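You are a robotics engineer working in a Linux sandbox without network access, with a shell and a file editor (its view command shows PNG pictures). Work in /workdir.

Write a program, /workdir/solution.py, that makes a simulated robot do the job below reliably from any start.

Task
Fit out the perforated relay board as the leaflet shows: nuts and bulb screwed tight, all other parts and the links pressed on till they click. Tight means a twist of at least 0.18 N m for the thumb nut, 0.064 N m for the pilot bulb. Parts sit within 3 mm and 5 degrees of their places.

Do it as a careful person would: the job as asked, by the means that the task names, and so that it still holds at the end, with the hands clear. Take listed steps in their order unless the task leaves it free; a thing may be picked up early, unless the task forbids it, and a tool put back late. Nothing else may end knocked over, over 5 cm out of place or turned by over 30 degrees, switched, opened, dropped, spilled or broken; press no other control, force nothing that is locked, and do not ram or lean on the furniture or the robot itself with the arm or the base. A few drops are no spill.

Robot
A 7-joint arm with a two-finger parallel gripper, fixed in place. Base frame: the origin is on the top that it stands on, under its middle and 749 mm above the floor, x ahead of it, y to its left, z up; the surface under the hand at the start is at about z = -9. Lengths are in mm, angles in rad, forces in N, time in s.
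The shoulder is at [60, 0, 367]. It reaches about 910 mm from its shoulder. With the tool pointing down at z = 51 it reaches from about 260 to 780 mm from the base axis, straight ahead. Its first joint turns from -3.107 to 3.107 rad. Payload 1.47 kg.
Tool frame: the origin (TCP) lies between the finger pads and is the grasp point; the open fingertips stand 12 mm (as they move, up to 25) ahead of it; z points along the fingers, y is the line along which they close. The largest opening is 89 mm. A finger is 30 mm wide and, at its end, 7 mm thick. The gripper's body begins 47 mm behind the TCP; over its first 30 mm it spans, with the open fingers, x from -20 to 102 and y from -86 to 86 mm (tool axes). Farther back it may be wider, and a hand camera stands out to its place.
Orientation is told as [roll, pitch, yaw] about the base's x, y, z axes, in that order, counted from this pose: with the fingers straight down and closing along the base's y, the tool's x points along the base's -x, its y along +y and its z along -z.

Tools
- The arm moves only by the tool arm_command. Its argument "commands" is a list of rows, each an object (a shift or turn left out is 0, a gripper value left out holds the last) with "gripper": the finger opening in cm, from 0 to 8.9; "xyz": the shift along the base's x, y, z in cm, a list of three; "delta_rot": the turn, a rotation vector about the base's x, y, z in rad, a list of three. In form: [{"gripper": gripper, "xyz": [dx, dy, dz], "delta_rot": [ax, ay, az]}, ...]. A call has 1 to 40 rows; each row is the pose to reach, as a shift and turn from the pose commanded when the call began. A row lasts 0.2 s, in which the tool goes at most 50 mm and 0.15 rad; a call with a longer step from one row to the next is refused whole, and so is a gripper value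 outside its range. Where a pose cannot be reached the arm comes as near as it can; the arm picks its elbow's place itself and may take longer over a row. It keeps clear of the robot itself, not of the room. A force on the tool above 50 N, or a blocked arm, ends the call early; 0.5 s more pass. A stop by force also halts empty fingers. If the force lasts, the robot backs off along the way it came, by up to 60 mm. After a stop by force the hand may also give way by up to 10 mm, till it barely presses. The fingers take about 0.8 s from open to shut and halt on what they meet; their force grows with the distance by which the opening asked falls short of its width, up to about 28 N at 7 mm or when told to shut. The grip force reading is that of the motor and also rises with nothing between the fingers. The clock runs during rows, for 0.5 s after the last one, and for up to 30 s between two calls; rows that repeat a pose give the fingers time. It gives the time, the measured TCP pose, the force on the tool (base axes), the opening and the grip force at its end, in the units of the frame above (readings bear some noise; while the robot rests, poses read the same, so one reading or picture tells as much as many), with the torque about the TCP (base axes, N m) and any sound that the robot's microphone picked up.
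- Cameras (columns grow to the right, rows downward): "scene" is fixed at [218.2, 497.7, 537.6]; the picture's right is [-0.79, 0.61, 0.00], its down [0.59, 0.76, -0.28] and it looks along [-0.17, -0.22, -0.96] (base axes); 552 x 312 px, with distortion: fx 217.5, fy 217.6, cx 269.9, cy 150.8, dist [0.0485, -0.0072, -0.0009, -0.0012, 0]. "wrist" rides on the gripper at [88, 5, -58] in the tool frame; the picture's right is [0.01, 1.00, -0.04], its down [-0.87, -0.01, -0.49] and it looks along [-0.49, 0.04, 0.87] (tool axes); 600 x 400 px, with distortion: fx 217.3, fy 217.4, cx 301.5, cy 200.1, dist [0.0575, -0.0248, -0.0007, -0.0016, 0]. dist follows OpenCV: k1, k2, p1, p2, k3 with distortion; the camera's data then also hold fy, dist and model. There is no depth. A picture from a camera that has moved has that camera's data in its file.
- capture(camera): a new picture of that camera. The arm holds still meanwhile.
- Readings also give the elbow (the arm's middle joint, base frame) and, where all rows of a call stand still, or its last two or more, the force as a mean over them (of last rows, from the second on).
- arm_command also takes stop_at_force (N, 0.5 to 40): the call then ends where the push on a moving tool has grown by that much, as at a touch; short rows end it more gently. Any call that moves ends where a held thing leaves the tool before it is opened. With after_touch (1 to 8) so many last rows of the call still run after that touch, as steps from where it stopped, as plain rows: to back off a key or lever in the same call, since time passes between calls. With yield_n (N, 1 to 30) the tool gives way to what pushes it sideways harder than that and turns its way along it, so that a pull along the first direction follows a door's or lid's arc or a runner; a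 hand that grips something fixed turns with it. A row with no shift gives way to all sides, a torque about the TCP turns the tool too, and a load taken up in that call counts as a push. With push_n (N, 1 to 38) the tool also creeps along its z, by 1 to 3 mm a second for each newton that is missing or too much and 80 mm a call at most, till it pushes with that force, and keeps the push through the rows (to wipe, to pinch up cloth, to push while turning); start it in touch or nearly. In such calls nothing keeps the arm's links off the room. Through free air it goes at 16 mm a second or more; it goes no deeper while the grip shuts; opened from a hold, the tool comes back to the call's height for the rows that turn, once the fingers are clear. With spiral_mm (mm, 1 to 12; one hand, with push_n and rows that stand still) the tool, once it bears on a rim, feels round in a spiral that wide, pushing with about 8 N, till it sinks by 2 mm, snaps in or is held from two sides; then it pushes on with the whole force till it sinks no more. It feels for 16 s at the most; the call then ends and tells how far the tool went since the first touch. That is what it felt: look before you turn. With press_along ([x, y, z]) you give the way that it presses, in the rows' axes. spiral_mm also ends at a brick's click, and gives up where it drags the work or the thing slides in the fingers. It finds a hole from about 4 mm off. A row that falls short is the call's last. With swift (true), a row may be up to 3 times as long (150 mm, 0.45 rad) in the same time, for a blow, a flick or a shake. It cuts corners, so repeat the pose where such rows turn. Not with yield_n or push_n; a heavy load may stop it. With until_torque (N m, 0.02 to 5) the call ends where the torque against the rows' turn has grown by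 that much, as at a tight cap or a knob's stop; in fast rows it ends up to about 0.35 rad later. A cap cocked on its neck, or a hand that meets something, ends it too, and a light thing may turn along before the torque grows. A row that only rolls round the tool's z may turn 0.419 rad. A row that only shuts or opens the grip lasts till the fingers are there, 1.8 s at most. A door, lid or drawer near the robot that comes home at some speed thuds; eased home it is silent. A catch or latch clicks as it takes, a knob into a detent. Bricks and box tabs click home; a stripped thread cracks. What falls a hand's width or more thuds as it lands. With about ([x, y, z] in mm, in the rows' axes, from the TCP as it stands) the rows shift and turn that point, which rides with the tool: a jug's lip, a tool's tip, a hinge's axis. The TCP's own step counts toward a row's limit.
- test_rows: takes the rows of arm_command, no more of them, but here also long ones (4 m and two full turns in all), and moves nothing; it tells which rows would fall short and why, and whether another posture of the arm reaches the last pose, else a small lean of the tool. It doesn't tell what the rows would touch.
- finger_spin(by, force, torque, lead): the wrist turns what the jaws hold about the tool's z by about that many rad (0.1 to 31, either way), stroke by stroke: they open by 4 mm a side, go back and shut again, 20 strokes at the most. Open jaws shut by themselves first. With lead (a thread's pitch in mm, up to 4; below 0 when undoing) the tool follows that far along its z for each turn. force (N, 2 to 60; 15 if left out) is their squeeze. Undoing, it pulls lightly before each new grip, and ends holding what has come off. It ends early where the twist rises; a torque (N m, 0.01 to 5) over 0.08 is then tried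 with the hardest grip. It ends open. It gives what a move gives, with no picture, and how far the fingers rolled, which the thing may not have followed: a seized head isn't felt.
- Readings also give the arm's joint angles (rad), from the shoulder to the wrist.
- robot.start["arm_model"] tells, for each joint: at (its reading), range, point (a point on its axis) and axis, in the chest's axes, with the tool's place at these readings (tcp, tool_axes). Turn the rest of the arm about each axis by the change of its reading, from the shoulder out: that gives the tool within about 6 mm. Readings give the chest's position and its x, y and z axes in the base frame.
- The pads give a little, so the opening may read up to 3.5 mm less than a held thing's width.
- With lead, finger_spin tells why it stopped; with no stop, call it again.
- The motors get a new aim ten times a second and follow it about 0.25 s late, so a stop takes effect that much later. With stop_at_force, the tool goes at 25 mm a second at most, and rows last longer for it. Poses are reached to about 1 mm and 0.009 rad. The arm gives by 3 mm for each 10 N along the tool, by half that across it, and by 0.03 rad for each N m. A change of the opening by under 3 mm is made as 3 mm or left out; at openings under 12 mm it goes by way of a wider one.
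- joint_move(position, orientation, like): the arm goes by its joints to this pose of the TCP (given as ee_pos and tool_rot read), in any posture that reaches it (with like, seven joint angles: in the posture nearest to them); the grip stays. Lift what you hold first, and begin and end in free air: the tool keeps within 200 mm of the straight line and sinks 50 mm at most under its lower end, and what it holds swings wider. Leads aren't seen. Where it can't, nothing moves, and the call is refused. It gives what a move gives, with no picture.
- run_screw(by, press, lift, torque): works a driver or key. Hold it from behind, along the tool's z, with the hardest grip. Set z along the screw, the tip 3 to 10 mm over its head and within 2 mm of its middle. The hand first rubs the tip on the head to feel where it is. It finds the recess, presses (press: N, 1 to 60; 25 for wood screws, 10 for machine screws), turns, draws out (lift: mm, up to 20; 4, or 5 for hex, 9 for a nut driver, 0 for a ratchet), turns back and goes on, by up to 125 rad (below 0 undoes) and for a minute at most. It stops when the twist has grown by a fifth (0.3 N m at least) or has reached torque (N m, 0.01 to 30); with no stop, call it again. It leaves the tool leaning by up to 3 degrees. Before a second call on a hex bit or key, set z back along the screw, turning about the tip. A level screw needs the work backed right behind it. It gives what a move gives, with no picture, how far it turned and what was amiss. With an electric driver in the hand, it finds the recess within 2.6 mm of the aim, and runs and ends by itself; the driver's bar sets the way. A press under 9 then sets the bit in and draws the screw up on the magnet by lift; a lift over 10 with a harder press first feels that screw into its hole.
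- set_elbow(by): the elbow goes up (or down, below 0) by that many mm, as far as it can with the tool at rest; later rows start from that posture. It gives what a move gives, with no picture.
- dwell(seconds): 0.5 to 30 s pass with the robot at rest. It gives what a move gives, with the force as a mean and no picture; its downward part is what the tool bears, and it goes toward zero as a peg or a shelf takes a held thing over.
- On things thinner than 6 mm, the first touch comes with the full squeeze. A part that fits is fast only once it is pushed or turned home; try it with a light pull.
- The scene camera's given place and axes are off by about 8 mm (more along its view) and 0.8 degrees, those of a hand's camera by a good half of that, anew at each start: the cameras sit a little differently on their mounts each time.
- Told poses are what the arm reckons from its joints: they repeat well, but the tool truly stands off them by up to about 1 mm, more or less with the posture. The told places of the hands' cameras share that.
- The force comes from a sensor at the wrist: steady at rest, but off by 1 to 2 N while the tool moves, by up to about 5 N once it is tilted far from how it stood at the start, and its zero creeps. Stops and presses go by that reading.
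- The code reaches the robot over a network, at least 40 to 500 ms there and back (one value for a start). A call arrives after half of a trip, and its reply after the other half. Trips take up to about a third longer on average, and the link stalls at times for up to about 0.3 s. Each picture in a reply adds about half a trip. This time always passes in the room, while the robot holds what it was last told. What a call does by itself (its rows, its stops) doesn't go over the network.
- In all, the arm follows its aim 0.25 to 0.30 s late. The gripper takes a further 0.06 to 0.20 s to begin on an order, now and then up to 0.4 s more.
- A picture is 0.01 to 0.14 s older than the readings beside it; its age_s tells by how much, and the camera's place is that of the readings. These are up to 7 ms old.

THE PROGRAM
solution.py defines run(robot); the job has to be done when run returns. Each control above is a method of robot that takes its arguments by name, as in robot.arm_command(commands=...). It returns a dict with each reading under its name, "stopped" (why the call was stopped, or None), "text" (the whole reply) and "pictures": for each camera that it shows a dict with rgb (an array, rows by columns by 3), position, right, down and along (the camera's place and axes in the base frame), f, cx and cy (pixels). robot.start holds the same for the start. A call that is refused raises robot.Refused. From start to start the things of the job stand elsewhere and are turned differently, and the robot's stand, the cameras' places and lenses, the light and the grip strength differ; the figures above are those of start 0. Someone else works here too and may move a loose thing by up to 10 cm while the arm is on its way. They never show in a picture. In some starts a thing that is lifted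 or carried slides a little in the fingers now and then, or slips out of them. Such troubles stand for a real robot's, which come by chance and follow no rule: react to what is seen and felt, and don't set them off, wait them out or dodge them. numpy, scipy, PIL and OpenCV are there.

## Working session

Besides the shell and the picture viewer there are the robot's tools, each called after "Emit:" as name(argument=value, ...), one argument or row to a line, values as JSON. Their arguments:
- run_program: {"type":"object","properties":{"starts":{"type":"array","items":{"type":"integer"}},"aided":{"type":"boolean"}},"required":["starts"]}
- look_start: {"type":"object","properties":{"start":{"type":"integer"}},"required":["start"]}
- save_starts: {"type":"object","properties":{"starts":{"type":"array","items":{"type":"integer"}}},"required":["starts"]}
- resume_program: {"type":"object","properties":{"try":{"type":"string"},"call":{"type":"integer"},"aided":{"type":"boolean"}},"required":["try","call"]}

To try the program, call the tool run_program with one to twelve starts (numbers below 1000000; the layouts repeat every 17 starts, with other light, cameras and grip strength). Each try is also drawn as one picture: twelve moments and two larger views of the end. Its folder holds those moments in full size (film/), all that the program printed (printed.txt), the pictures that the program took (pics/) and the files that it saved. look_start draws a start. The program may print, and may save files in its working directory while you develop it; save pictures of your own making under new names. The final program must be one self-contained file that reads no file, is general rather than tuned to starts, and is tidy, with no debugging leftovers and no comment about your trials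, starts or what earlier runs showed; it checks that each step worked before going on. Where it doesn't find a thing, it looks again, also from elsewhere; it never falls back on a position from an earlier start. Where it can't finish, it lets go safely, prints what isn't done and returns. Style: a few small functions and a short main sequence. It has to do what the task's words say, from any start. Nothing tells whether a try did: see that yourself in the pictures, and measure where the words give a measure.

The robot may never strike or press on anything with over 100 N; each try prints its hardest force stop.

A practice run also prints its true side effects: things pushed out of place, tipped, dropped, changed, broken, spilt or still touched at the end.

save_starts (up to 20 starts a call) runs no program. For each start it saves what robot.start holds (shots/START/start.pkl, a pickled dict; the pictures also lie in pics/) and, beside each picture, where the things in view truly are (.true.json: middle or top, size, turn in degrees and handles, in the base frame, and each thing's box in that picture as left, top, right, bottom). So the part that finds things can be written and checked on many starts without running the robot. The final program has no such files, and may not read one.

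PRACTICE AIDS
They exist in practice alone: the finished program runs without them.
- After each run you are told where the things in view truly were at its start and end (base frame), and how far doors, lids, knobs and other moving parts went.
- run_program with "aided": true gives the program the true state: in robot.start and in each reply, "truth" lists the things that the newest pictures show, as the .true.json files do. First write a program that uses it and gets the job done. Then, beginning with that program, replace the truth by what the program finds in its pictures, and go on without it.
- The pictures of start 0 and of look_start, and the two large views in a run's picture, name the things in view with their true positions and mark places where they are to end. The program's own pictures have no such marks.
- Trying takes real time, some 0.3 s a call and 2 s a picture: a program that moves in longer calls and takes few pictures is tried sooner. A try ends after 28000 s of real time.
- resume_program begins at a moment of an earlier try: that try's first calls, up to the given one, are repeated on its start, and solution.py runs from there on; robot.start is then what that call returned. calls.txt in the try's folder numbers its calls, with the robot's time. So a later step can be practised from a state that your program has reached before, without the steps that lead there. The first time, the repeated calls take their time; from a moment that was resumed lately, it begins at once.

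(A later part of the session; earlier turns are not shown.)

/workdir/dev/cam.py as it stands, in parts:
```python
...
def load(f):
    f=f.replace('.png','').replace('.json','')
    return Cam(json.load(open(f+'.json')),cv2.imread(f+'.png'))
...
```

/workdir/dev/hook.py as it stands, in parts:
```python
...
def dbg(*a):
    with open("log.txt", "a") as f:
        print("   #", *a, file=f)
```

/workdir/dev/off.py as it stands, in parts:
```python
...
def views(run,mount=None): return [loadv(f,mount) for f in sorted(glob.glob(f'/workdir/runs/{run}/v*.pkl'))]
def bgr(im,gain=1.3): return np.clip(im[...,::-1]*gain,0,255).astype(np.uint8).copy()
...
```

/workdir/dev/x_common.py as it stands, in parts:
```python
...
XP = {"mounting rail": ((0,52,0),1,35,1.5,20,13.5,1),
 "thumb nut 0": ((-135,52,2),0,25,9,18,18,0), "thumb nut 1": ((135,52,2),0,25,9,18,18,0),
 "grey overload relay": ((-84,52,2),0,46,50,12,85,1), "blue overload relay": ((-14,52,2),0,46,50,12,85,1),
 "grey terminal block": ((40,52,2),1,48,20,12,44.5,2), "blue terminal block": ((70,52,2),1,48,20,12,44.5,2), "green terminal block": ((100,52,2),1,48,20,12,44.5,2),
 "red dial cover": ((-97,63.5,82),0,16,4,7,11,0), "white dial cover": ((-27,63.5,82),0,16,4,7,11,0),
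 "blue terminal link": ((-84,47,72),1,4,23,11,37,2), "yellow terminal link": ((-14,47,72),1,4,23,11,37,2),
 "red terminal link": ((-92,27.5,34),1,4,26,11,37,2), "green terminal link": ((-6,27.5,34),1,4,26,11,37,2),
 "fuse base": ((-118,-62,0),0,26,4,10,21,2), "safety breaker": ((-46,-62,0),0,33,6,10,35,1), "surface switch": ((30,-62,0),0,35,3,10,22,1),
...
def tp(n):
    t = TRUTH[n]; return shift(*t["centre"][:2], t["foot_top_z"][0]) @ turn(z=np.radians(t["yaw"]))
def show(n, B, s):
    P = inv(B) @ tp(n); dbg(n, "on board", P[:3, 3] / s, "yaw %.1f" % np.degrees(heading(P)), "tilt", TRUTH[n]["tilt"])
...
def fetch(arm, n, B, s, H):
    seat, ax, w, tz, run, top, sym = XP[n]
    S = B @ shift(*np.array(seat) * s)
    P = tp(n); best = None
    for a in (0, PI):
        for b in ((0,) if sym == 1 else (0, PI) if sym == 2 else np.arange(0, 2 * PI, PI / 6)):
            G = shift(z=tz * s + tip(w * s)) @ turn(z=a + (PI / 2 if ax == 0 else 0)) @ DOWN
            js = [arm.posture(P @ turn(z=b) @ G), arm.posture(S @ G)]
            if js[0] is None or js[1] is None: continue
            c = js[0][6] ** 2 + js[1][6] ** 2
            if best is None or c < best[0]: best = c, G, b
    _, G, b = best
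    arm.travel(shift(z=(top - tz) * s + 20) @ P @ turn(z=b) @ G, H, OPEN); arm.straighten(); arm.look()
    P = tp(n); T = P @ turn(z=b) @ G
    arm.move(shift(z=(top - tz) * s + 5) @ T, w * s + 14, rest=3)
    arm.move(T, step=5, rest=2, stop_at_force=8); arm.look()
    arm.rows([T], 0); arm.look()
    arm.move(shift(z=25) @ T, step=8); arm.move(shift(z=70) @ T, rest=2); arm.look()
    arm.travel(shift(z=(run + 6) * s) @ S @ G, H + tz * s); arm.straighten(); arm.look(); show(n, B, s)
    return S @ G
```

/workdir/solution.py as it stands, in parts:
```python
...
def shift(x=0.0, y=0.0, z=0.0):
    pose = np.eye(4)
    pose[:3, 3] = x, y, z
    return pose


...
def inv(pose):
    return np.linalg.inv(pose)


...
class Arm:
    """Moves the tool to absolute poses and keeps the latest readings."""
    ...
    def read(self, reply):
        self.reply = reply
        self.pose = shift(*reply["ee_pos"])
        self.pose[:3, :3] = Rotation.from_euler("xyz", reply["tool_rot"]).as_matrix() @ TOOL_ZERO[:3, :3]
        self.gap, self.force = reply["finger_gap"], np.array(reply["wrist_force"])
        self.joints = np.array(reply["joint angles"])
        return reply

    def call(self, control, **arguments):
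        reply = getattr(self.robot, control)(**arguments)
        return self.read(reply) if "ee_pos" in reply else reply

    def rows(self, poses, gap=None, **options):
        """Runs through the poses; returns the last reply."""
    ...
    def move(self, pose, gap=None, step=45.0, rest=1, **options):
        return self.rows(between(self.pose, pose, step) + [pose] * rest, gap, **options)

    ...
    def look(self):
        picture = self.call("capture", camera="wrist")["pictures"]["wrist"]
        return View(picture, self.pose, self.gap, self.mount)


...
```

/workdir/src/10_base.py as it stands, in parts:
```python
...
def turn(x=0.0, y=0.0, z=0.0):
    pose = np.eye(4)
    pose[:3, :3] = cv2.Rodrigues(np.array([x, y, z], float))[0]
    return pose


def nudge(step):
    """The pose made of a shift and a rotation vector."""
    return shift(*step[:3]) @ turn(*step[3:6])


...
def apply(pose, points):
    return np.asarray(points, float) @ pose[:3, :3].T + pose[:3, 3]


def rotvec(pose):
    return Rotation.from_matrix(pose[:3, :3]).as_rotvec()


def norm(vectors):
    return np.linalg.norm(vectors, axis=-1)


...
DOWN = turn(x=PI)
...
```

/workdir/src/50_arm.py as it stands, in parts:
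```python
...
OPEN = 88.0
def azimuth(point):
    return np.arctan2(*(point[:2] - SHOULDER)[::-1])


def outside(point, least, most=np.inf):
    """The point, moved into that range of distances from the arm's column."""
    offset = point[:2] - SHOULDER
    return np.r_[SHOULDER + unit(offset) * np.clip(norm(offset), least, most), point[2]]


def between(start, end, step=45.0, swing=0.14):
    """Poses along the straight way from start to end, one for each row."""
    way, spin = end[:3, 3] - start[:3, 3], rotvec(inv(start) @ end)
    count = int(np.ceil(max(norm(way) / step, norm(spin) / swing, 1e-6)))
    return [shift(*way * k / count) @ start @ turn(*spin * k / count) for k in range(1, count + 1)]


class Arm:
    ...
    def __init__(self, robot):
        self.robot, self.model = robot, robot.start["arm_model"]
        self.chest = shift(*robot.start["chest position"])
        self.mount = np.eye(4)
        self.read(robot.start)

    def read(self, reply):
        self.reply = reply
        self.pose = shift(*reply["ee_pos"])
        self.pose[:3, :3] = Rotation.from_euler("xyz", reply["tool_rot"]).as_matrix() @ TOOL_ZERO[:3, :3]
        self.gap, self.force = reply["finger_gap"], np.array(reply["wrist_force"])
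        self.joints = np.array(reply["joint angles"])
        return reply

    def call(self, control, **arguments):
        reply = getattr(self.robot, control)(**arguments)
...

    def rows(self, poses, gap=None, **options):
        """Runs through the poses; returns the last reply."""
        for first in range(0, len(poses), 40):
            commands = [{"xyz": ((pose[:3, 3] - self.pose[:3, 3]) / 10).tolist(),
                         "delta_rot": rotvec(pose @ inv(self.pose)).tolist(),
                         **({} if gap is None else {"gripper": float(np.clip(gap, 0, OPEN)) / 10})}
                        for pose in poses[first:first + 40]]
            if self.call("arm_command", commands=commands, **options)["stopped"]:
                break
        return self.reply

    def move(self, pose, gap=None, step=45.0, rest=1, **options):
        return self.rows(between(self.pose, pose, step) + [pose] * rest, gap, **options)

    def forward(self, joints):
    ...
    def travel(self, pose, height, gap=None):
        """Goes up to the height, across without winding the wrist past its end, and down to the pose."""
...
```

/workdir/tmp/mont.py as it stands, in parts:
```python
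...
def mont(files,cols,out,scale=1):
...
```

View /workdir/runs/012_start12/film.png

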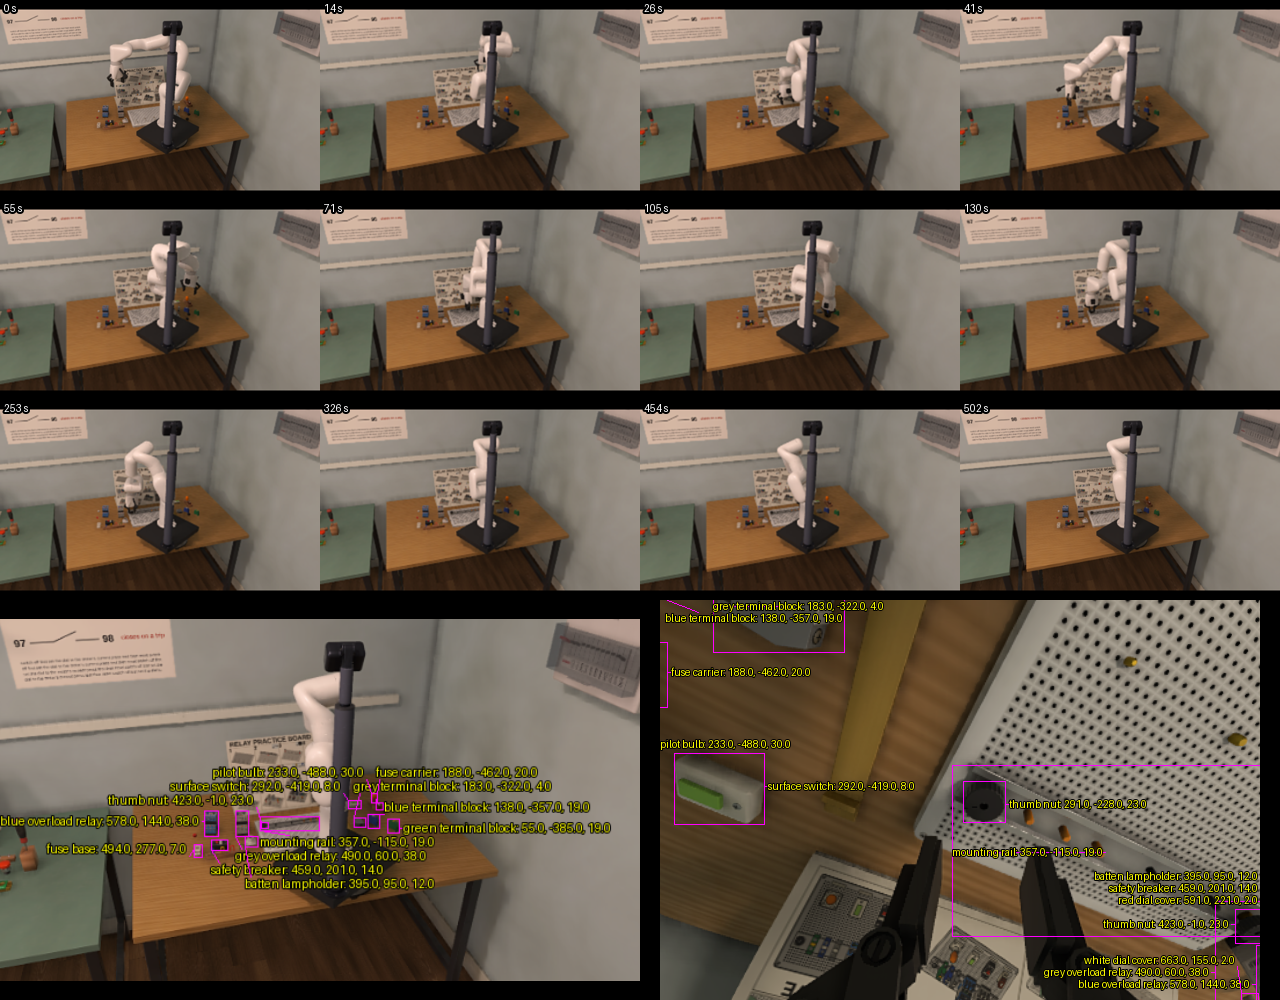

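```bash
cd /workdir && python3 -c "
exec(open('dev/off.py').read())
for v in views('012_start12')[13:22]:
    print(v.file[-9:],v.gap,v.tool[:3,3],[(t['centre'],t['tilt']) for t in v.truth if t['name']=='grey terminal block'])
"
cat > dev/embed.py <<'E'
import sys,pickle,base64
run=sys.argv[1]
d={k:pickle.load(open(f'/workdir/runs/{run}/{k}.pkl','rb')) for k in sys.argv[2:]}
print("import base64\nEMB=_pk.loads(base64.b64decode(%r))"%base64.b64encode(pickle.dumps(d)))
E
cat > dev/x_try2.py <<'E'
def seat(arm, n, T, B, s):
    run_ = XP[n][4]
    left = lambda: dbg("left %.1f" % (arm.pose[2, 3] - T[2, 3]), "off", (inv(B) @ arm.pose)[:2, 3] - (inv(B) @ T)[:2, 3])
    arm.move(shift(z=-4) @ T, step=3, stop_at_force=4); left()
    r = arm.rows([arm.pose] * 3, push_n=10 if "bulb" in n else 30, spiral_mm=4); left()
    arm.look(); show(n, B, s)
    if "bulb" in n:
        for k in range(3):
            r = arm.call("finger_spin", by=25, torque=0.1, lead=2.0); left()
            if "twist" in r["text"]: break
    else:
        if "click" not in r["text"]:
            arm.move(shift(z=-15) @ arm.pose, step=2, stop_at_force=35); left()
        arm.rows([arm.pose], arm.gap + 8)
    arm.move(shift(z=50) @ arm.pose, rest=2); arm.look(); show(n, B, s)
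def run(robot):
    arm = Arm(robot); TRUTH.update(EMB["truth"]); B, s, arm.mount = EMB["cal"]
    H = B[2, 3] + 160
    for n in list(XP)[3:]:
        if n == "grey terminal block": continue
        dbg("=====", n)
        T = fetch(arm, n, B, s, H); dbg("goal", T[:3, 3])
        seat(arm, n, T, B, s)
E
python3 dev/embed.py 012_start12 truth cal > tmp/emb.py; cat src/*.py dev/hook.py tmp/emb.py dev/x_common.py dev/x_try2.py > solution.py; python3 -m py_compile solution.py; tail -3 runs/012_start12/calls.txt
```

```text
v0032.pkl 88.9 [ 190.7 -515.6  232.7] [([194.0, -325.0, 19.0], 0)]
v0034.pkl 88.9 [  92.2 -306.7  232.7] [([194.0, -325.0, 19.0], 0)]
v0036.pkl 88.9 [ 227.3 -286.9   66.5] [([194.0, -325.0, 19.0], 0)]
v0039.pkl 48.0 [ 226.9 -287.    34.8] [([183.0, -322.0, 4.0], 90)]
v0041.pkl 33.9 [ 226.9 -287.1   35. ] [([183.0, -322.0, 4.0], 90)]
v0044.pkl 33.9 [ 226.8 -287.2  104.6] [([183.0, -322.0, 4.0], 90)]
v0046.pkl 33.9 [ 357.3 -114.9   64.4] [([183.0, -322.0, 4.0], 90)]
v0049.pkl 34.3 [ 356.6 -114.7   37.1] [([183.0, -322.0, 4.0], 90)]
v0052.pkl 46.0 [ 353.1 -114.6   84.6] [([183.0, -322.0, 4.0], 90)]
96 500.3 s capture
97 501.7 s arm_command
98 501.8 s capture
```

Emit:
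resume_program(
  try="012_start12",
  call=97,
  aided=true,
)

```text
start 12: the program crashed; ended at 886 s after 199 calls; force stops 2, the hardest at 72 N; side effects: rb link red is still touched; rb relay grey is still touched; picture: runs/013_start12/film.png
truly, at the start (base frame, mm): mounting rail middle [227.0, -287.0, 15.0], turned -30.0 degrees; thumb nut middle [61.0, -267.0, 6.0], turned -139.0 degrees; grey overload relay middle [490.0, 60.0, 38.0], turned -126.0 degrees; red dial cover middle [591.0, 221.0, 2.0], turned -147.0 degrees; blue terminal link middle [423.0, 258.0, 23.0], turned -120.0 degrees; red terminal link middle [386.0, 194.0, 23.0], turned -120.0 degrees; blue overload relay middle [578.0, 144.0, 38.0], turned -137.0 degrees; yellow terminal link middle [405.0, 226.0, 23.0], turned -120.0 degrees; green terminal link middle [367.0, 162.0, 23.0], turned -120.0 degrees; grey terminal block middle [194.0, -325.0, 19.0], turned -146.0 degrees; blue terminal block middle [138.0, -357.0, 19.0], turned -91.0 degrees; green terminal block middle [55.0, -385.0, 19.0], turned -97.0 degrees; safety breaker middle [459.0, 201.0, 14.0], turned 142.0 degrees; surface switch middle [292.0, -419.0, 8.0], turned 147.0 degrees; fuse base middle [494.0, 277.0, 7.0], turned -132.0 degrees; fuse carrier middle [188.0, -462.0, 20.0], turned -120.0 degrees
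truly, at the end (base frame, mm): mounting rail middle [357.0, -115.0, 19.0], turned -120.0 degrees; thumb nut middle [423.0, -1.0, 23.0], turned -103.0 degrees; grey overload relay middle [449.0, 237.0, 63.0], turned 137.0 degrees; blue terminal link middle [449.0, 235.0, 103.0], turned 140.0 degrees; red terminal link middle [477.0, 255.0, 71.0], turned 137.0 degrees; blue overload relay middle [371.0, -107.0, 55.0], turned -120.0 degrees; green terminal link middle [367.0, 162.0, 23.0], turned -120.0 degrees; grey terminal block middle [183.0, -322.0, 4.0], turned 55.0 degrees; blue terminal block middle [323.0, -174.0, 35.0], turned -120.0 degrees; green terminal block middle [309.0, -199.0, 35.0], turned -120.0 degrees; safety breaker middle [460.0, 200.0, 14.0], turned 142.0 degrees; surface switch middle [292.0, -419.0, 8.0], turned 147.0 degrees; fuse base middle [494.0, 277.0, 7.0], turned -132.0 degrees; fuse carrier middle [188.0, -462.0, 20.0], turned -120.0 degrees; batten lampholder middle [390.0, 91.0, 12.0], turned -124.0 degrees; pilot bulb middle [233.0, -488.0, 30.0], turned -120.0 degrees
Traceback (most recent call last):
  File "solution.py", line 416, in run
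    T = fetch(arm, n, B, s, H); dbg("goal", T[:3, 3])
  File "solution.py", line 391, in fetch
    arm.rows([T], 0); arm.look()
    ~~~~~~~~^^^^^^^^
  File "solution.py", line 251, in rows
    if self.call("arm_command", commands=commands, **options)["stopped"]:
       ~~~~~~~~~^^^^^^^^^^^^^^^^^^^^^^^^^^^^^^^^^^^^^^^^^^^^^
  File "solution.py", line 336, in _logged
    r = _call(self, control, **a)
  File "solution.py", line 241, in call
    reply = getattr(self.robot, control)(**arguments)
Refused: row 1 steps farther than a row can; nothing moved
```

```bash
cd /workdir && cat > dev/lg.sh <<'E'
#!/bin/bash
# compact log: dev/lg.sh run
grep -v capture /workdir/runs/$1/log.txt | sed -E 's/J \[[^]]*\]//; s/; the commanded pose[^|;]*//g; s/; stopped in row.*//; s/\| stopped in row[^|]*$//; s/the force on the tool changed by as much as was asked/FORCE/; s/it sank and bears again, or is held from two sides/SANK/; s/mean force: \[[^]]*\]//; s/arm_com //; s/ g-1//; s/stopped in //; s/the tool went since the first touch/went/; s/  +/ /g; s/^([0-9]+) [0-9]+ /\1 /'
E
chmod +x dev/lg.sh; dev/lg.sh 013_start12 | grep -E "#|force=4|force=35|push_n|sound|above" | sed -E 's/-> \[[^]]*\] \[[^]]*\]//' | cut -c1-230
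```

```text
 # ===== grey overload relay
 # grey overload relay on board [-84.03 52.87 18.41] yaw 0.4 tilt 0
 # goal [398.21 -44.6 87.08]
14 525.0 n8 [ 0.1 -0.2 -20.4] [ 0. 0. -0.01] stop_at_force=4  F [-0.1 0.3 -0.1] [-0.01 -0.01 0.0] g 44.5 27.5 | row 6: FORCE
 # left 5.3 off [-0.29 0.29]
15 542.2 n3 [0. 0. 0.] [-0. 0. 0.] push_n=30 spiral_mm=4  F [8.2 -2.5 4.7] [-0.15 -0.54 -0.03] g 44.1 27.4 | | ; went: [-4.1, -0.4, -1.7]
 # left 3.5 off [ 2.17 -2.91]
 # grey overload relay on board [-82.98 51.08 -0.13] yaw 0.4 tilt 10
17 544.7 n9 [ 0. 0. -15.] [-0. -0. -0.] stop_at_force=35  F [3.3 -1.3 31.6] [-0.21 0.26 -0.11] g 44.1 27.5 | | 
 # left -1.6 off [ 0.48 -0.43]
 # grey overload relay on board [-83.66 54.27 -0.13] yaw 0.4 tilt 8
 # ===== blue overload relay
 # blue overload relay on board [-14.29 52.06 19.47] yaw -0.6 tilt 0
 # goal [ 363.77 -103.22 87.05]
33 565.9 n9 [ 0.3 -0.6 -21.5] [0. 0. 0.] stop_at_force=4  F [0.1 0.2 0.1] [-0.08 0.04 -0.02] g 44.5 28.1 | row 7: FORCE
 # left 4.4 off [-0.35 1.35]
34 583.1 n3 [0. 0. 0.] [ 0. -0. 0.] push_n=30 spiral_mm=4  F [-0.8 0.7 9.3] [0.01 0.06 0.07] g 44.5 27.9 | | ; went: [2.0, -3.4, -1.7]
 # left 2.7 off [1.57 4.79]
 # blue overload relay on board [-12.82 57.69 4.02] yaw -0.6 tilt 3
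36 585.7 n9 [ 0. 0. -15.] [-0. -0. 0.] stop_at_force=35  F [-4.1 3.5 32.9] [-0.14 0.22 0.17] g 44.5 27.8 | | heard: snap
 # left -3.8 off [0.55 7.32]
 # blue overload relay on board [-13.86 59.46 -0.1 ] yaw -0.6 tilt 0
 # ===== blue terminal block
 # blue terminal block on board [70.65 51.81 18.48] yaw -0.6 tilt 0
 # goal [ 322.46 -173.55 57.63]
53 608.8 n9 [ -0. 0.1 -21.3] [ 0. -0.01 0. ] stop_at_force=4  F [0.3 0.2 -0.5] [-0.06 -0.02 -0.01] g 46.4 27.9 | row 8: FORCE
 # left 2.1 off [0.2 0.17]
54 616.3 n3 [0. 0. 0.] [-0. 0. 0.] push_n=30 spiral_mm=4  F [-0.7 0.4 1.4] [-0.07 -0.08 0.02] g 46.4 27.7 | row 3: SANK| ; went: [0.5, 0.7, -1.2] ; heard: snap 
 # left -1.0 off [-1. 0.62]
 # blue terminal block on board [70.14 52.69 -0.06] yaw 0.4 tilt 0
56 618.8 n9 [ 0. 0. -15.] [ 0. -0. 0.] stop_at_force=35  F [-7.6 4.3 32.5] [0.02 0.2 -0.03] g 46.4 28.3 | | 
 # left -6.6 off [-1.24 0.82]
 # blue terminal block on board [70.14 52.69 -0.06] yaw 0.4 tilt 0
 # ===== green terminal block
 # green terminal block on board [101.04 52.95 19.52] yaw 0.4 tilt 0
 # goal [ 307.7 -198.67 57.61]
72 640.9 n9 [ -0.1 0.7 -21.9] [ 0. -0. 0.] stop_at_force=4  F [0.4 0.4 0.3] [-0.04 -0.04 -0.01] g 46.4 27.8 | row 8: FORCE
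 # left 0.2 off [-0.02 0.11]
73 647.5 n3 [0. 0. 0.] [ 0. -0. -0.] push_n=30 spiral_mm=4  F [-0.6 -1.0 -5.0] [-0.14 -0.21 0.06] g 46.4 27.7 | row 3: SANK| ; went: [0.8, 0.2, -1.5] ; heard: snap 
 # left -1.4 off [-0.63 1.14]
 # green terminal block on board [99.64 53.3 -0.04] yaw 0.4 tilt 0
75 649.9 n9 [ 0. 0. -15.] [-0. 0. 0.] stop_at_force=35  F [-1.1 0.5 -1.1] [-0.09 0.1 -0.01] g 46.4 27.3 | row 8: FORCE
 # left -1.9 off [-0.72 1.09]
 # green terminal block on board [99.64 53.3 -0.04] yaw 0.4 tilt 0
 # ===== red dial cover
 # red dial cover on board [-97.22 63.1 94.59] yaw -90.6 tilt 0
 # goal [414.21 -39.38 121.74]
91 671.9 n7 [ 0.8 0. -16.6] [ 0. -0. 0.] stop_at_force=4  F [0.2 0.3 -0.2] [-0.04 0.03 -0.01] g 15.2 27.6 | row 4: FORCE
 # left 7.3 off [-0.06 1.12]
92 689.1 n3 [0. 0. 0.] [ 0. 0. -0.] push_n=30 spiral_mm=4  F [1.7 0.0 7.6] [-0.03 -0.05 -0.01] g 15.2 27.5 | | ; went: [-2.0, 3.0, -0.2]
 # left 6.7 off [-3.46 -0.19]
 # red dial cover on board [-100.92 63.31 88.41] yaw -90.6 tilt 0
94 691.7 n9 [ 0. 0. -15.] [-0. -0. -0.] stop_at_force=35  F [6.1 1.4 23.8] [-0.04 -0.15 -0.01] g 15.2 27.7 | | 
 # left 0.2 off [-7.7 7.41]
 # red dial cover on board [-106.45 76.78 82.22] yaw -89.6 tilt 13
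 # ===== white dial cover
 # white dial cover on board [-27.11 63.7 93.59] yaw -0.6 tilt 1
 # goal [379.77 -97.99 121.71]
110 712.7 n7 [ 0.1 0.5 -15.9] [-0.01 0. -0. ] stop_at_force=4  F [0.1 0.3 0.9] [-0.04 0.02 0.0] g 15.6 27.9 | row 7: FORCE
 # left -0.4 off [-0.18 -0.07]
111 729.7 n3 [0. 0. 0.] [0. 0. 0.] push_n=30 spiral_mm=4  F [-2.6 -0.6 7.8] [-0.05 0.06 0.0] g 15.6 27.9 | | ; went: [2.2, 1.4, 0.3]
 # left -0.4 off [-2.71 1.46]
 # white dial cover on board [-30.44 65.31 81.23] yaw -0.6 tilt 0
113 732.2 n9 [ 0. 0. -15.] [ 0. 0. -0.] stop_at_force=35  F [-1.8 0.1 1.4] [-0.02 0.08 0.0] g 15.6 28.1 | row 9: FORCE| heard: snap 
 # left -1.8 off [-1.33 4.25]
 # white dial cover on board [-27.41 68.29 80.2 ] yaw -0.6 tilt 4
 # ===== blue terminal link
 # blue terminal link on board [-85.01 46.39 88.43] yaw -0.6 tilt 1
 # goal [393.99 -42.15 130.03]
130 753.3 n8 [ 0.1 -0.4 -20.1] [ 0. -0. 0.] stop_at_force=4  F [-0.1 0.5 0.1] [-0.05 -0.01 -0.01] g 3.9 26.1 | row 3: FORCE
 # left 15.1 off [-0.48 0.32]
131 770.3 n3 [0. 0. 0.] [ 0. -0. -0.] push_n=30 spiral_mm=4  F [-0.2 0.0 6.3] [-0.04 0.03 -0.01] g 3.9 25.2 | | ; went: [2.8, -1.0, 0.2]
 # left 15.1 off [-1.08 3.91]
 # blue terminal link on board [-85.32 50.98 87.4 ] yaw -0.6 tilt 1
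133 772.9 n9 [ 0. 0. -15.] [-0. 0. 0.] stop_at_force=35  F [-8.1 0.0 32.1] [0.07 0.41 0.01] g 3.9 26.0 | | 
 # left 10.3 off [-1.2 5.69]
 # blue terminal link on board [-82.28 74.26 83.26] yaw 0.4 tilt 88
 # ===== yellow terminal link
 # yellow terminal link on board [-13.49 46.62 88.46] yaw 0.4 tilt 0
 # goal [ 359.55 -100.76 130. ]
149 791.6 n8 [ 0. 0.1 -20.7] [ 0. -0. -0.] stop_at_force=4  F [0.0 0.2 -0.2] [-0.02 -0.02 0.0] g 3.9 25.9 | row 4: FORCE
 # left 11.2 off [-0.15 0.33]
150 799.2 n3 [0. 0. 0.] [-0. -0. 0.] push_n=30 spiral_mm=4  F [-1.8 0.6 1.2] [0.05 0.06 -0.01] g 3.9 26.3 | row 3: SANK| ; went: [2.4, 0.5, -9.9] ; heard: snap 
 # left 1.2 off [-1.77 2.5 ]
 # yellow terminal link on board [-15.04 49.27 73.01] yaw 0.4 tilt 2
152 801.8 n9 [ 0. 0. -15.] [ 0. -0. 0.] stop_at_force=35  F [-9.8 4.0 29.3] [0.13 0.42 -0.02] g 3.9 25.4 | | 
 # left -3.8 off [-2.06 4.76]
 # yellow terminal link on board [-14.68 50.68 73.01] yaw 0.4 tilt 3
 # ===== red terminal link
 # red terminal link on board [-92.05 27.89 50.34] yaw 0.4 tilt 0
 # goal [381.63 -25.85 96.03]
168 820.8 n8 [ 0.1 0.5 -20.5] [0. 0. 0.] stop_at_force=4  F [0.1 0.6 -0.2] [-0.05 -0.03 -0.01] g 3.9 25.8 | row 3: FORCE
 # left 13.4 off [-0.07 -0.18]
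169 835.9 n3 [0. 0. 0.] [ 0. -0. 0.] push_n=30 spiral_mm=4  F [-0.1 1.0 1.1] [0.0 -0.07 0.02] g 3.9 25.6 | row 3: SANK| ; went: [3.6, -1.2, 0.0] ; heard: snap, thud 
 # left 5.7 off [-1.45 4.34]
 # red terminal link on board [-93.24 31.95 39.01] yaw 0.4 tilt 3
171 838.1 n9 [ 0. 0. -15.] [-0. -0. 0.] stop_at_force=35  F [-1.6 0.5 2.9] [-0.1 0.02 0.05] g 3.9 25.8 | row 7: FORCE
 # left 5.7 off [-1.98 4.26]
 # red terminal link on board [-92.69 37.1 89.46] yaw 0.4 tilt 3
 # ===== green terminal link
 # green terminal link on board [-251.09 -83.54 -7.33] yaw 0.4 tilt 1
 # goal [339.31 -97.86 95.99]
187 855.7 n37 [ -11.4 1.6 -105.9] [-0.01 0.04 -0.01] stop_at_force=4  F [-0.2 0.2 -1.5] [0.03 0.02 -0.01] g 3.9 25.2 | row 2: FORCE| stops so far: 2, the hardest at 72 N 
 # left 102.0 off [-5.43 10.69]
188 872.9 n3 [0. 0. 0.] [ 0. -0. 0.] push_n=30 spiral_mm=4  F [0.1 0.6 6.8] [0.0 -0.04 -0.01] g 3.9 25.7 | | ; went: [-0.6, -1.2, -1.3] ; stops so far: 2, the hardest at 72 N
 # left 100.0 off [-4.59 12.22]
 # green terminal link on board [-251.09 -83.54 -7.33] yaw 0.4 tilt 1
190 875.5 n9 [ 0. 0. -15.] [-0. 0. 0.] stop_at_force=35  F [-8.4 3.0 37.4] [0.19 0.31 -0.02] g 3.9 25.4 | | heard: snap ; stops so far: 2, the hardest at 72 N
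 # left 99.3 off [-5.31 16.21]
 # green terminal link on board [-251.09 -83.54 -7.33] yaw 0.4 tilt 1
 # ===== fuse base
 # REFUSED arm_command row 1 steps farther than a row can; nothing moved
```

```bash
cd /workdir
ls runs/013_start12; python3 -c "
exec(open('dev/off.py').read())
V=views('013_start12'); W=views('012_start12')[15:]
print(len(V),len(W))
idx=[1,3,4,15,17,18,36,38,39,50,52,53,59,60,61]
mont([bgr(v.rgb,1.3) for v in [W[1],W[3],W[4],W[8],W[10],W[11]]+[V[i] for i in idx[:12]]],3,'tmp/a.png',.75)
"
```

```text
calls.txt
film
film.png
log.txt
pics
printed.txt
solution.py
v0003.pkl
v0006.pkl
v0008.pkl
v0011.pkl
v0013.pkl
v0016.pkl
v0020.pkl
v0022.pkl
v0025.pkl
v0027.pkl
v0030.pkl
v0032.pkl
v0035.pkl
v0039.pkl
v0042.pkl
v0045.pkl
v0047.pkl
v0050.pkl
v0052.pkl
v0055.pkl
v0059.pkl
v0061.pkl
v0064.pkl
v0066.pkl
v0069.pkl
v0071.pkl
v0074.pkl
v0078.pkl
v0080.pkl
v0083.pkl
v0085.pkl
v0088.pkl
v0090.pkl
v0093.pkl
v0097.pkl
v0099.pkl
v0102.pkl
v0104.pkl
v0107.pkl
v0109.pkl
v0112.pkl
v0116.pkl
v0119.pkl
v0122.pkl
v0124.pkl
v0127.pkl
v0129.pkl
v0132.pkl
v0136.pkl
v0138.pkl
v0141.pkl
v0143.pkl
v0146.pkl
v0148.pkl
v0151.pkl
v0155.pkl
v0157.pkl
v0160.pkl
v0162.pkl
v0165.pkl
v0167.pkl
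v0170.pkl
v0174.pkl
v0176.pkl
v0179.pkl
v0181.pkl
v0184.pkl
v0186.pkl
v0189.pkl
v0193.pkl
v0195.pkl
v0198.pkl
72 27
```

View /workdir/tmp/a.png

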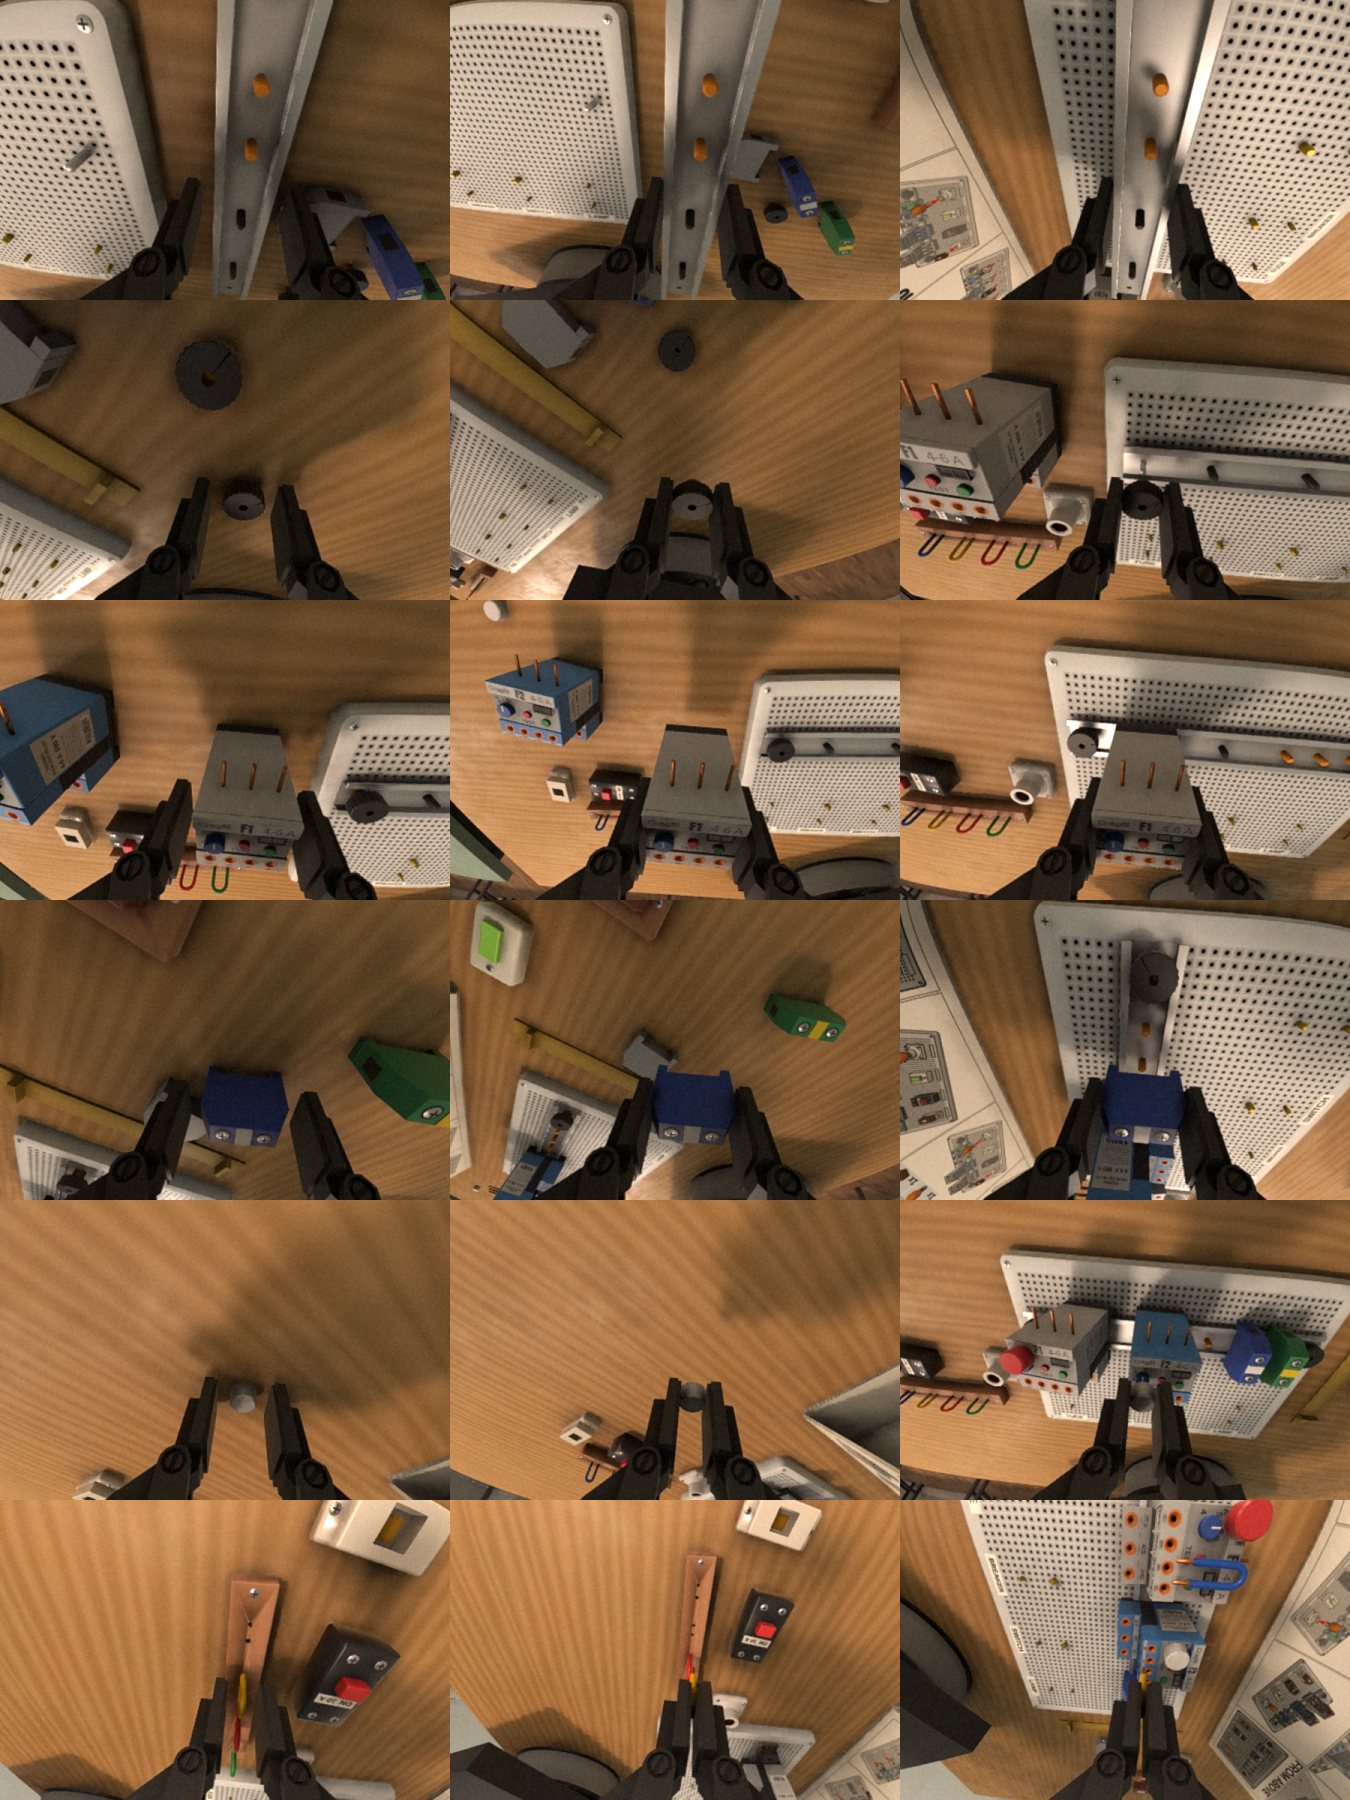

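```bash
cd /workdir && grep -E "^(4[2-9]|5[0-5]|6[3-9]|7[0-6]|8[6-9]|9[0-9]) .*J " runs/012_start12/log.txt | sed -E 's/^([0-9]+) .*-> (\[[^]]*\] \[[^]]*\]).*(J \[[^]]*\]).*/\1 \2 \3/'; grep -E "force=4" runs/013_start12/log.txt | sed -E 's/^([0-9]+) .*-> (\[[^]]*\] \[[^]]*\]).*(J \[[^]]*\]).*/\1 \2 \3/'; python3 -c "
import pickle; d=pickle.load(open('shots/12/start.pkl','rb')); print(d['arm_model']); print(d.keys())"
```

```text
42 [226.8 -286.4 60.5] [0.004 0.0 2.621] J [-1.0 0.3 -0.0 2.7 0.0 0.1 -0.6]
43 [226.8 -287.2 104.6] [0.002 -0.001 2.613] J [-1.0 0.1 -0.1 2.7 0.0 0.3 -0.5]
45 [357.3 -114.9 64.4] [-0.005 -0.004 1.046] J [-0.8 0.3 0.3 2.7 -0.5 0.2 2.1]
47 [356.6 -115.6 38.5] [-0.004 0.0 1.038] J [-0.7 0.4 0.1 2.7 -0.7 0.1 2.2]
48 [356.6 -114.7 37.1] [-0.012 -0.002 1.071] J [-0.6 0.4 0.1 2.7 -0.6 0.0 2.2]
50 [356.4 -114.8 37.1] [-0.01 -0.002 1.071] J [-0.6 0.4 0.1 2.7 -0.6 0.0 2.2]
51 [353.1 -114.6 84.6] [-0.004 -0.005 1.107] J [-0.9 0.2 0.5 2.8 -0.3 0.2 1.9]
53 [60.6 -266.4 59.7] [0.0 0.003 1.763] J [-1.4 0.2 -0.1 2.9 0.4 0.0 -0.5]
55 [61.0 -267.6 44.2] [0.0 0.0 1.761] J [-1.5 0.3 0.0 2.9 0.4 -0.0 -0.5]
63 [422.3 -2.0 72.0] [-0.002 -0.002 2.606] J [-0.3 0.3 0.2 2.6 -0.2 0.2 0.7]
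65 [423.0 -1.7 53.6] [0.0 -0.002 2.606] J [-0.2 0.4 0.2 2.6 -0.3 0.2 0.7]
66 [423.3 -2.9 53.0] [-0.023 -0.013 2.602] J [-0.3 0.4 0.2 2.6 -0.2 0.2 0.7]
68 [423.9 -2.7 50.9] [0.026 0.014 -0.548] J [0.7 0.5 -0.6 2.5 1.0 0.3 2.9]
70 [422.3 -1.4 49.8] [0.016 0.0 -0.389] J [0.7 0.5 -0.6 2.5 1.0 0.3 2.8]
72 [423.3 -2.2 49.0] [-0.028 0.003 -3.115] J [-0.0 0.4 0.0 2.6 0.1 0.2 -0.1]
74 [423.3 -2.4 99.1] [-0.028 0.002 -3.115] J [-0.0 0.2 0.0 2.6 0.1 0.3 -0.1]
76 [92.0 -331.1 59.6] [-0.003 0.0 1.658] J [-1.0 0.3 -0.3 2.7 0.6 0.2 -0.4]
86 [290.4 -228.1 72.2] [-0.004 0.002 2.609] J [-0.4 0.2 -0.3 2.7 0.4 0.2 -0.5]
88 [290.2 -228.0 59.6] [-0.004 0.002 2.609] J [-0.5 0.3 -0.2 2.7 0.4 0.1 -0.6]
89 [291.4 -228.3 53.0] [-0.002 0.005 2.607] J [-0.5 0.3 -0.2 2.7 0.5 0.1 -0.6]
91 [291.4 -228.8 52.4] [-0.009 -0.012 -1.227] J [0.2 0.5 -0.8 2.6 1.2 0.4 2.7]
93 [290.9 -227.8 50.6] [-0.002 0.005 -1.227] J [0.2 0.5 -0.8 2.6 1.2 0.4 2.7]
95 [291.1 -228.3 50.1] [0.009 0.007 -0.115] J [0.1 0.4 -0.6 2.6 1.0 0.3 1.7]
97 [290.9 -228.3 100.1] [0.009 0.007 -0.115] J [0.4 0.2 -1.1 2.7 0.6 0.4 2.0]
14 [398.6 -44.5 92.4] [0.004 0.004 2.607] J [0.0 0.2 -0.1 2.7 0.1 0.3 0.4]
33 [365.1 -103.6 91.5] [-0.002 0.005 2.613] J [-0.0 0.1 -0.3 2.8 0.1 0.2 0.1]
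53 [322.5 -173.8 59.7] [0.0 -0.003 1.037] J [-1.0 0.3 0.3 2.8 -0.5 0.1 1.9]
72 [307.8 -198.7 57.8] [-0.004 0.004 1.038] J [-0.9 0.3 0.2 2.8 -0.4 0.1 1.7]
91 [415.2 -39.9 129.0] [0.0 0.0 2.608] J [-0.7 0.1 0.5 2.7 -0.1 0.4 0.5]
110 [379.8 -97.8 121.3] [-0.005 0.007 2.608] J [-0.8 0.0 0.5 2.7 -0.0 0.4 0.3]
130 [394.5 -41.9 145.1] [0.0 0.002 -2.105] J [0.2 -0.1 -0.3 2.7 -0.0 0.5 -1.1]
149 [359.9 -100.8 141.2] [-0.002 -0.002 -2.101] J [0.1 -0.1 -0.5 2.8 -0.1 0.4 -1.3]
168 [381.5 -25.7 109.4] [0.004 0.0 -2.105] J [0.3 0.0 -0.3 2.8 0.0 0.3 -1.2]
187 [351.2 -98.6 198.0] [0.024 0.03 -2.093] J [0.1 -0.4 -0.4 2.8 -0.2 0.7 -1.2]
{'at': [1.63049, -0.68382, -1.08647, 2.25723, -0.61802, 1.30411, -2.29982], 'range': [[-3.05433, 3.05433], [-2.02458, 2.05949], [-3.05433, 3.05433], [-0.05236, 3.15905], [-3.05433, 3.05433], [-1.65806, 3.10669], [-3.05433, 3.05433]], 'point': [[60.0, 0.0, 0.0], [60.0, 0.0, 0.0], [71.0, -184.8, 227.2], [116.3, -163.1, 242.6], [381.0, 65.7, 213.2], [381.0, 65.7, 213.2], [431.6, 122.4, 116.2]], 'axis': [[0.0, 0.0, 1.0], [-0.9982, -0.0596, 0.0], [0.0377, -0.6306, 0.7752], [-0.5057, 0.6571, 0.559], [0.6428, 0.7192, -0.2638], [-0.7456, 0.6664, 0.0002], [-0.0004, -0.0001, -1.0]], 'slides': [False, False, False, False, False, False, False], 'tcp': [431.6, 122.4, -33.6], 'tool_axes': [[-1.0, 0.0004, 0.0004], [0.0004, 1.0, -0.0001], [-0.0004, -0.0001, -1.0]]}
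dict_keys(['stopped', 'text', 'time_s', 'ee_pos', 'tool_rot', 'wrist_force', 'ft_torque', 'finger_gap', 'finger_force', 'joint angles', 'elbow', 'chest position', 'chest axes', 'pictures', 'arm_model'])
```

```bash
cd /workdir && python3 - <<'E'
s=open('src/50_arm.py').read()
s=s.replace('''        self.mount = np.eye(4)
        self.read(robot.start)
''','''        self.mount = np.eye(4)
        self.read(robot.start)
''')
s=s.replace('''        self.joints = np.array(reply["joint angles"])
        return reply
''','''        self.joints = np.array(reply["joint angles"])
        self.aim, self.free_moves = self.pose, 0
        return reply
''')
old=s[s.index('    def rows(self'):s.index('    def move(self')]
new='''    def rows(self, poses, gap=None, **options):
        """Runs through the poses. The commanded pose that rows count from is averaged over the free moves."""
        for first in range(0, len(poses), 40):
            batch, count = poses[first:first + 40], self.free_moves + 1
            commands = [{"xyz": ((pose - self.aim)[:3, 3] / 10).tolist(), "delta_rot": rotvec(pose @ inv(self.aim)).tolist(),
                         **({} if gap is None else {"gripper": float(np.clip(gap, 0, OPEN)) / 10})} for pose in batch]
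            if self.call("arm_command", commands=commands, **options)["stopped"]:
                break
            miss = steps(inv(batch[-1]) @ self.pose)
            if norm(miss[:3]) < 1.8 and norm(miss[3:]) < 0.016:
                self.aim, self.free_moves = batch[-1] @ nudge(miss / min(count + 1, 4)), count
        return self.reply

'''
s=s.replace(old,new)
open('src/50_arm.py','w').write(s)
s=open('src/10_base.py').read()
s=s.replace('''def norm(vectors):''','''def steps(pose):
    """The shift and the rotation vector of a pose."""
    return np.r_[pose[:3, 3], rotvec(pose)]


def norm(vectors):''')
open('src/10_base.py','w').write(s)
s=open('dev/x_common.py').read()
s=s.replace('return shift(*t["centre"][:2], t["foot_top_z"][0]) @ turn(z=np.radians(t["yaw"]))','return shift(*t["centre"][:2], t["foot_top_z"][0]) @ turn(z=np.radians(t["yaw"])) @ shift(y=-6.8 if "relay" in n else 0)')
s=s.replace('52,2),0,46,50','52,1),0,46,45').replace('52,2),1,48','52,1),1,48').replace('47,72)','47,74)').replace('27.5,34)','27.5,36)').replace('S = B @ shift(*np.array(seat) * s)','S = B @ shift(z=-1.1) @ shift(*np.array(seat) * s)')
s=s.replace("arm.travel(shift(z=(top - tz) * s + 20) @ P @ turn(z=b) @ G, H, OPEN)","arm.travel(shift(z=(top - tz) * s + 40) @ P @ turn(z=b) @ G, H, w * s + 14)")
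s=s.replace("arm.look(); show(n, B, s)\n    return","arm.look(); show(n, B, s)\n    arm.move(shift(z=(run + 2) * s) @ S @ G, rest=2)\n    return")
open('dev/x_common.py','w').write(s)
E
cat > dev/x_try2.py <<'E'
def seat(arm, n, T, B, s, k):
    run_ = XP[n][4]
    def left():
        dbg("left %.1f" % (arm.pose[2, 3] - T[2, 3]), "off", (inv(B) @ arm.pose)[:2, 3] - (inv(B) @ T)[:2, 3], np.degrees(rotvec(inv(T) @ arm.pose)), "mean", arm.reply.get("mean force")); return arm.pose[2, 3] - T[2, 3]
    down = lambda d, st, **o: arm.rows(between(arm.aim, shift(z=-d) @ arm.aim, st), **o)
    r = down(run_ + 6, 1.5, stop_at_force=4); l = left()
    if "snap" not in r["text"] and l > 5.5:
        r = arm.rows([arm.aim] * 3, push_n=10, spiral_mm=3); left()
    arm.look(); show(n, B, s)
    if "bulb" in n:
        for k in range(3):
            r = arm.call("finger_spin", by=25, torque=0.1, lead=2.0); left()
            if "twist" in r["text"]: break
    else:
        for f in (14, 24, 36):
            if "snap" in r["text"]: break
            if k % 2: r = down(16, 1, stop_at_force=f)
            else: r = arm.rows([arm.aim] * 8, push_n=f, yield_n=2)
            left()
        if arm.force[2] > 3: arm.rows([shift(z=arm.force[2] * .28) @ arm.aim] * 2); left()
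        arm.rows([arm.aim], arm.gap + 4)
    arm.rows(between(arm.aim, shift(z=50) @ arm.aim, 8)); arm.look(); show(n, B, s)
def run(robot):
    arm = Arm(robot); TRUTH.update(EMB["truth"]); B, s, arm.mount = EMB["cal"]
    H = B[2, 3] + 160
    for k, n in enumerate(list(XP)[3:]):
        if n == "grey terminal block": continue
        dbg("=====", n)
        T = fetch(arm, n, B, s, H); dbg("goal", T[:3, 3])
        seat(arm, n, T, B, s, k)
    for x, y, a in ((0, 0, 0), (-60, 30, 1), (60, 0, -1)):
        p = outside(apply(B, (x, y, 170)), 290, 660)
        arm.travel(shift(*p) @ turn(z=azimuth(p) + a) @ DOWN, 190, OPEN); arm.look()
    for n in XP: show(n, B, s)
E
cat src/*.py dev/hook.py tmp/emb.py dev/x_common.py dev/x_try2.py > solution.py; python3 -m py_compile solution.py
```

```text
(no output)
```

Emit:
resume_program(
  try="012_start12",
  call=97,
  aided=true,
)

```text
start 12: the program ran to its end; ended at 1100 s after 342 calls; force stops 0; side effects: none; picture: runs/014_start12/film.png
truly, at the start (base frame, mm): mounting rail middle [227.0, -287.0, 15.0], turned -30.0 degrees; thumb nut middle [61.0, -267.0, 6.0], turned -139.0 degrees; grey overload relay middle [490.0, 60.0, 38.0], turned -126.0 degrees; red dial cover middle [591.0, 221.0, 2.0], turned -147.0 degrees; blue terminal link middle [423.0, 258.0, 23.0], turned -120.0 degrees; red terminal link middle [386.0, 194.0, 23.0], turned -120.0 degrees; blue overload relay middle [578.0, 144.0, 38.0], turned -137.0 degrees; yellow terminal link middle [405.0, 226.0, 23.0], turned -120.0 degrees; green terminal link middle [367.0, 162.0, 23.0], turned -120.0 degrees; grey terminal block middle [194.0, -325.0, 19.0], turned -146.0 degrees; blue terminal block middle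 [138.0, -357.0, 19.0], turned -91.0 degrees; green terminal block middle [55.0, -385.0, 19.0], turned -97.0 degrees; safety breaker middle [459.0, 201.0, 14.0], turned 142.0 degrees; surface switch middle [292.0, -419.0, 8.0], turned 147.0 degrees; fuse base middle [494.0, 277.0, 7.0], turned -132.0 degrees; fuse carrier middle [188.0, -462.0, 20.0], turned -120.0 degrees
truly, at the end (base frame, mm): mounting rail middle [357.0, -115.0, 19.0], turned -120.0 degrees; thumb nut middle [423.0, -1.0, 23.0], turned -103.0 degrees; thumb nut middle [291.0, -228.0, 23.0], turned -82.0 degrees; grey overload relay middle [405.0, -48.0, 55.0], turned -120.0 degrees; red terminal link middle [382.0, -26.0, 65.0], turned -120.0 degrees; blue overload relay middle [369.0, -106.0, 56.0], turned -120.0 degrees; white dial cover middle [378.0, -97.0, 98.0], turned -121.0 degrees; yellow terminal link middle [357.0, -99.0, 102.0], turned -121.0 degrees; green terminal link middle [338.0, -97.0, 65.0], turned -120.0 degrees; grey terminal block middle [183.0, -322.0, 4.0], turned 55.0 degrees; blue terminal block middle [323.0, -174.0, 35.0], turned -120.0 degrees; green terminal block middle [309.0, -199.0, 35.0], turned -120.0 degrees; safety breaker middle [284.0, -20.0, 30.0], turned -120.0 degrees; surface switch middle [247.0, -84.0, 23.0], turned -121.0 degrees; fuse base middle [319.0, 40.0, 23.0], turned -120.0 degrees; fuse carrier middle [319.0, 40.0, 36.0], turned -121.0 degrees
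```

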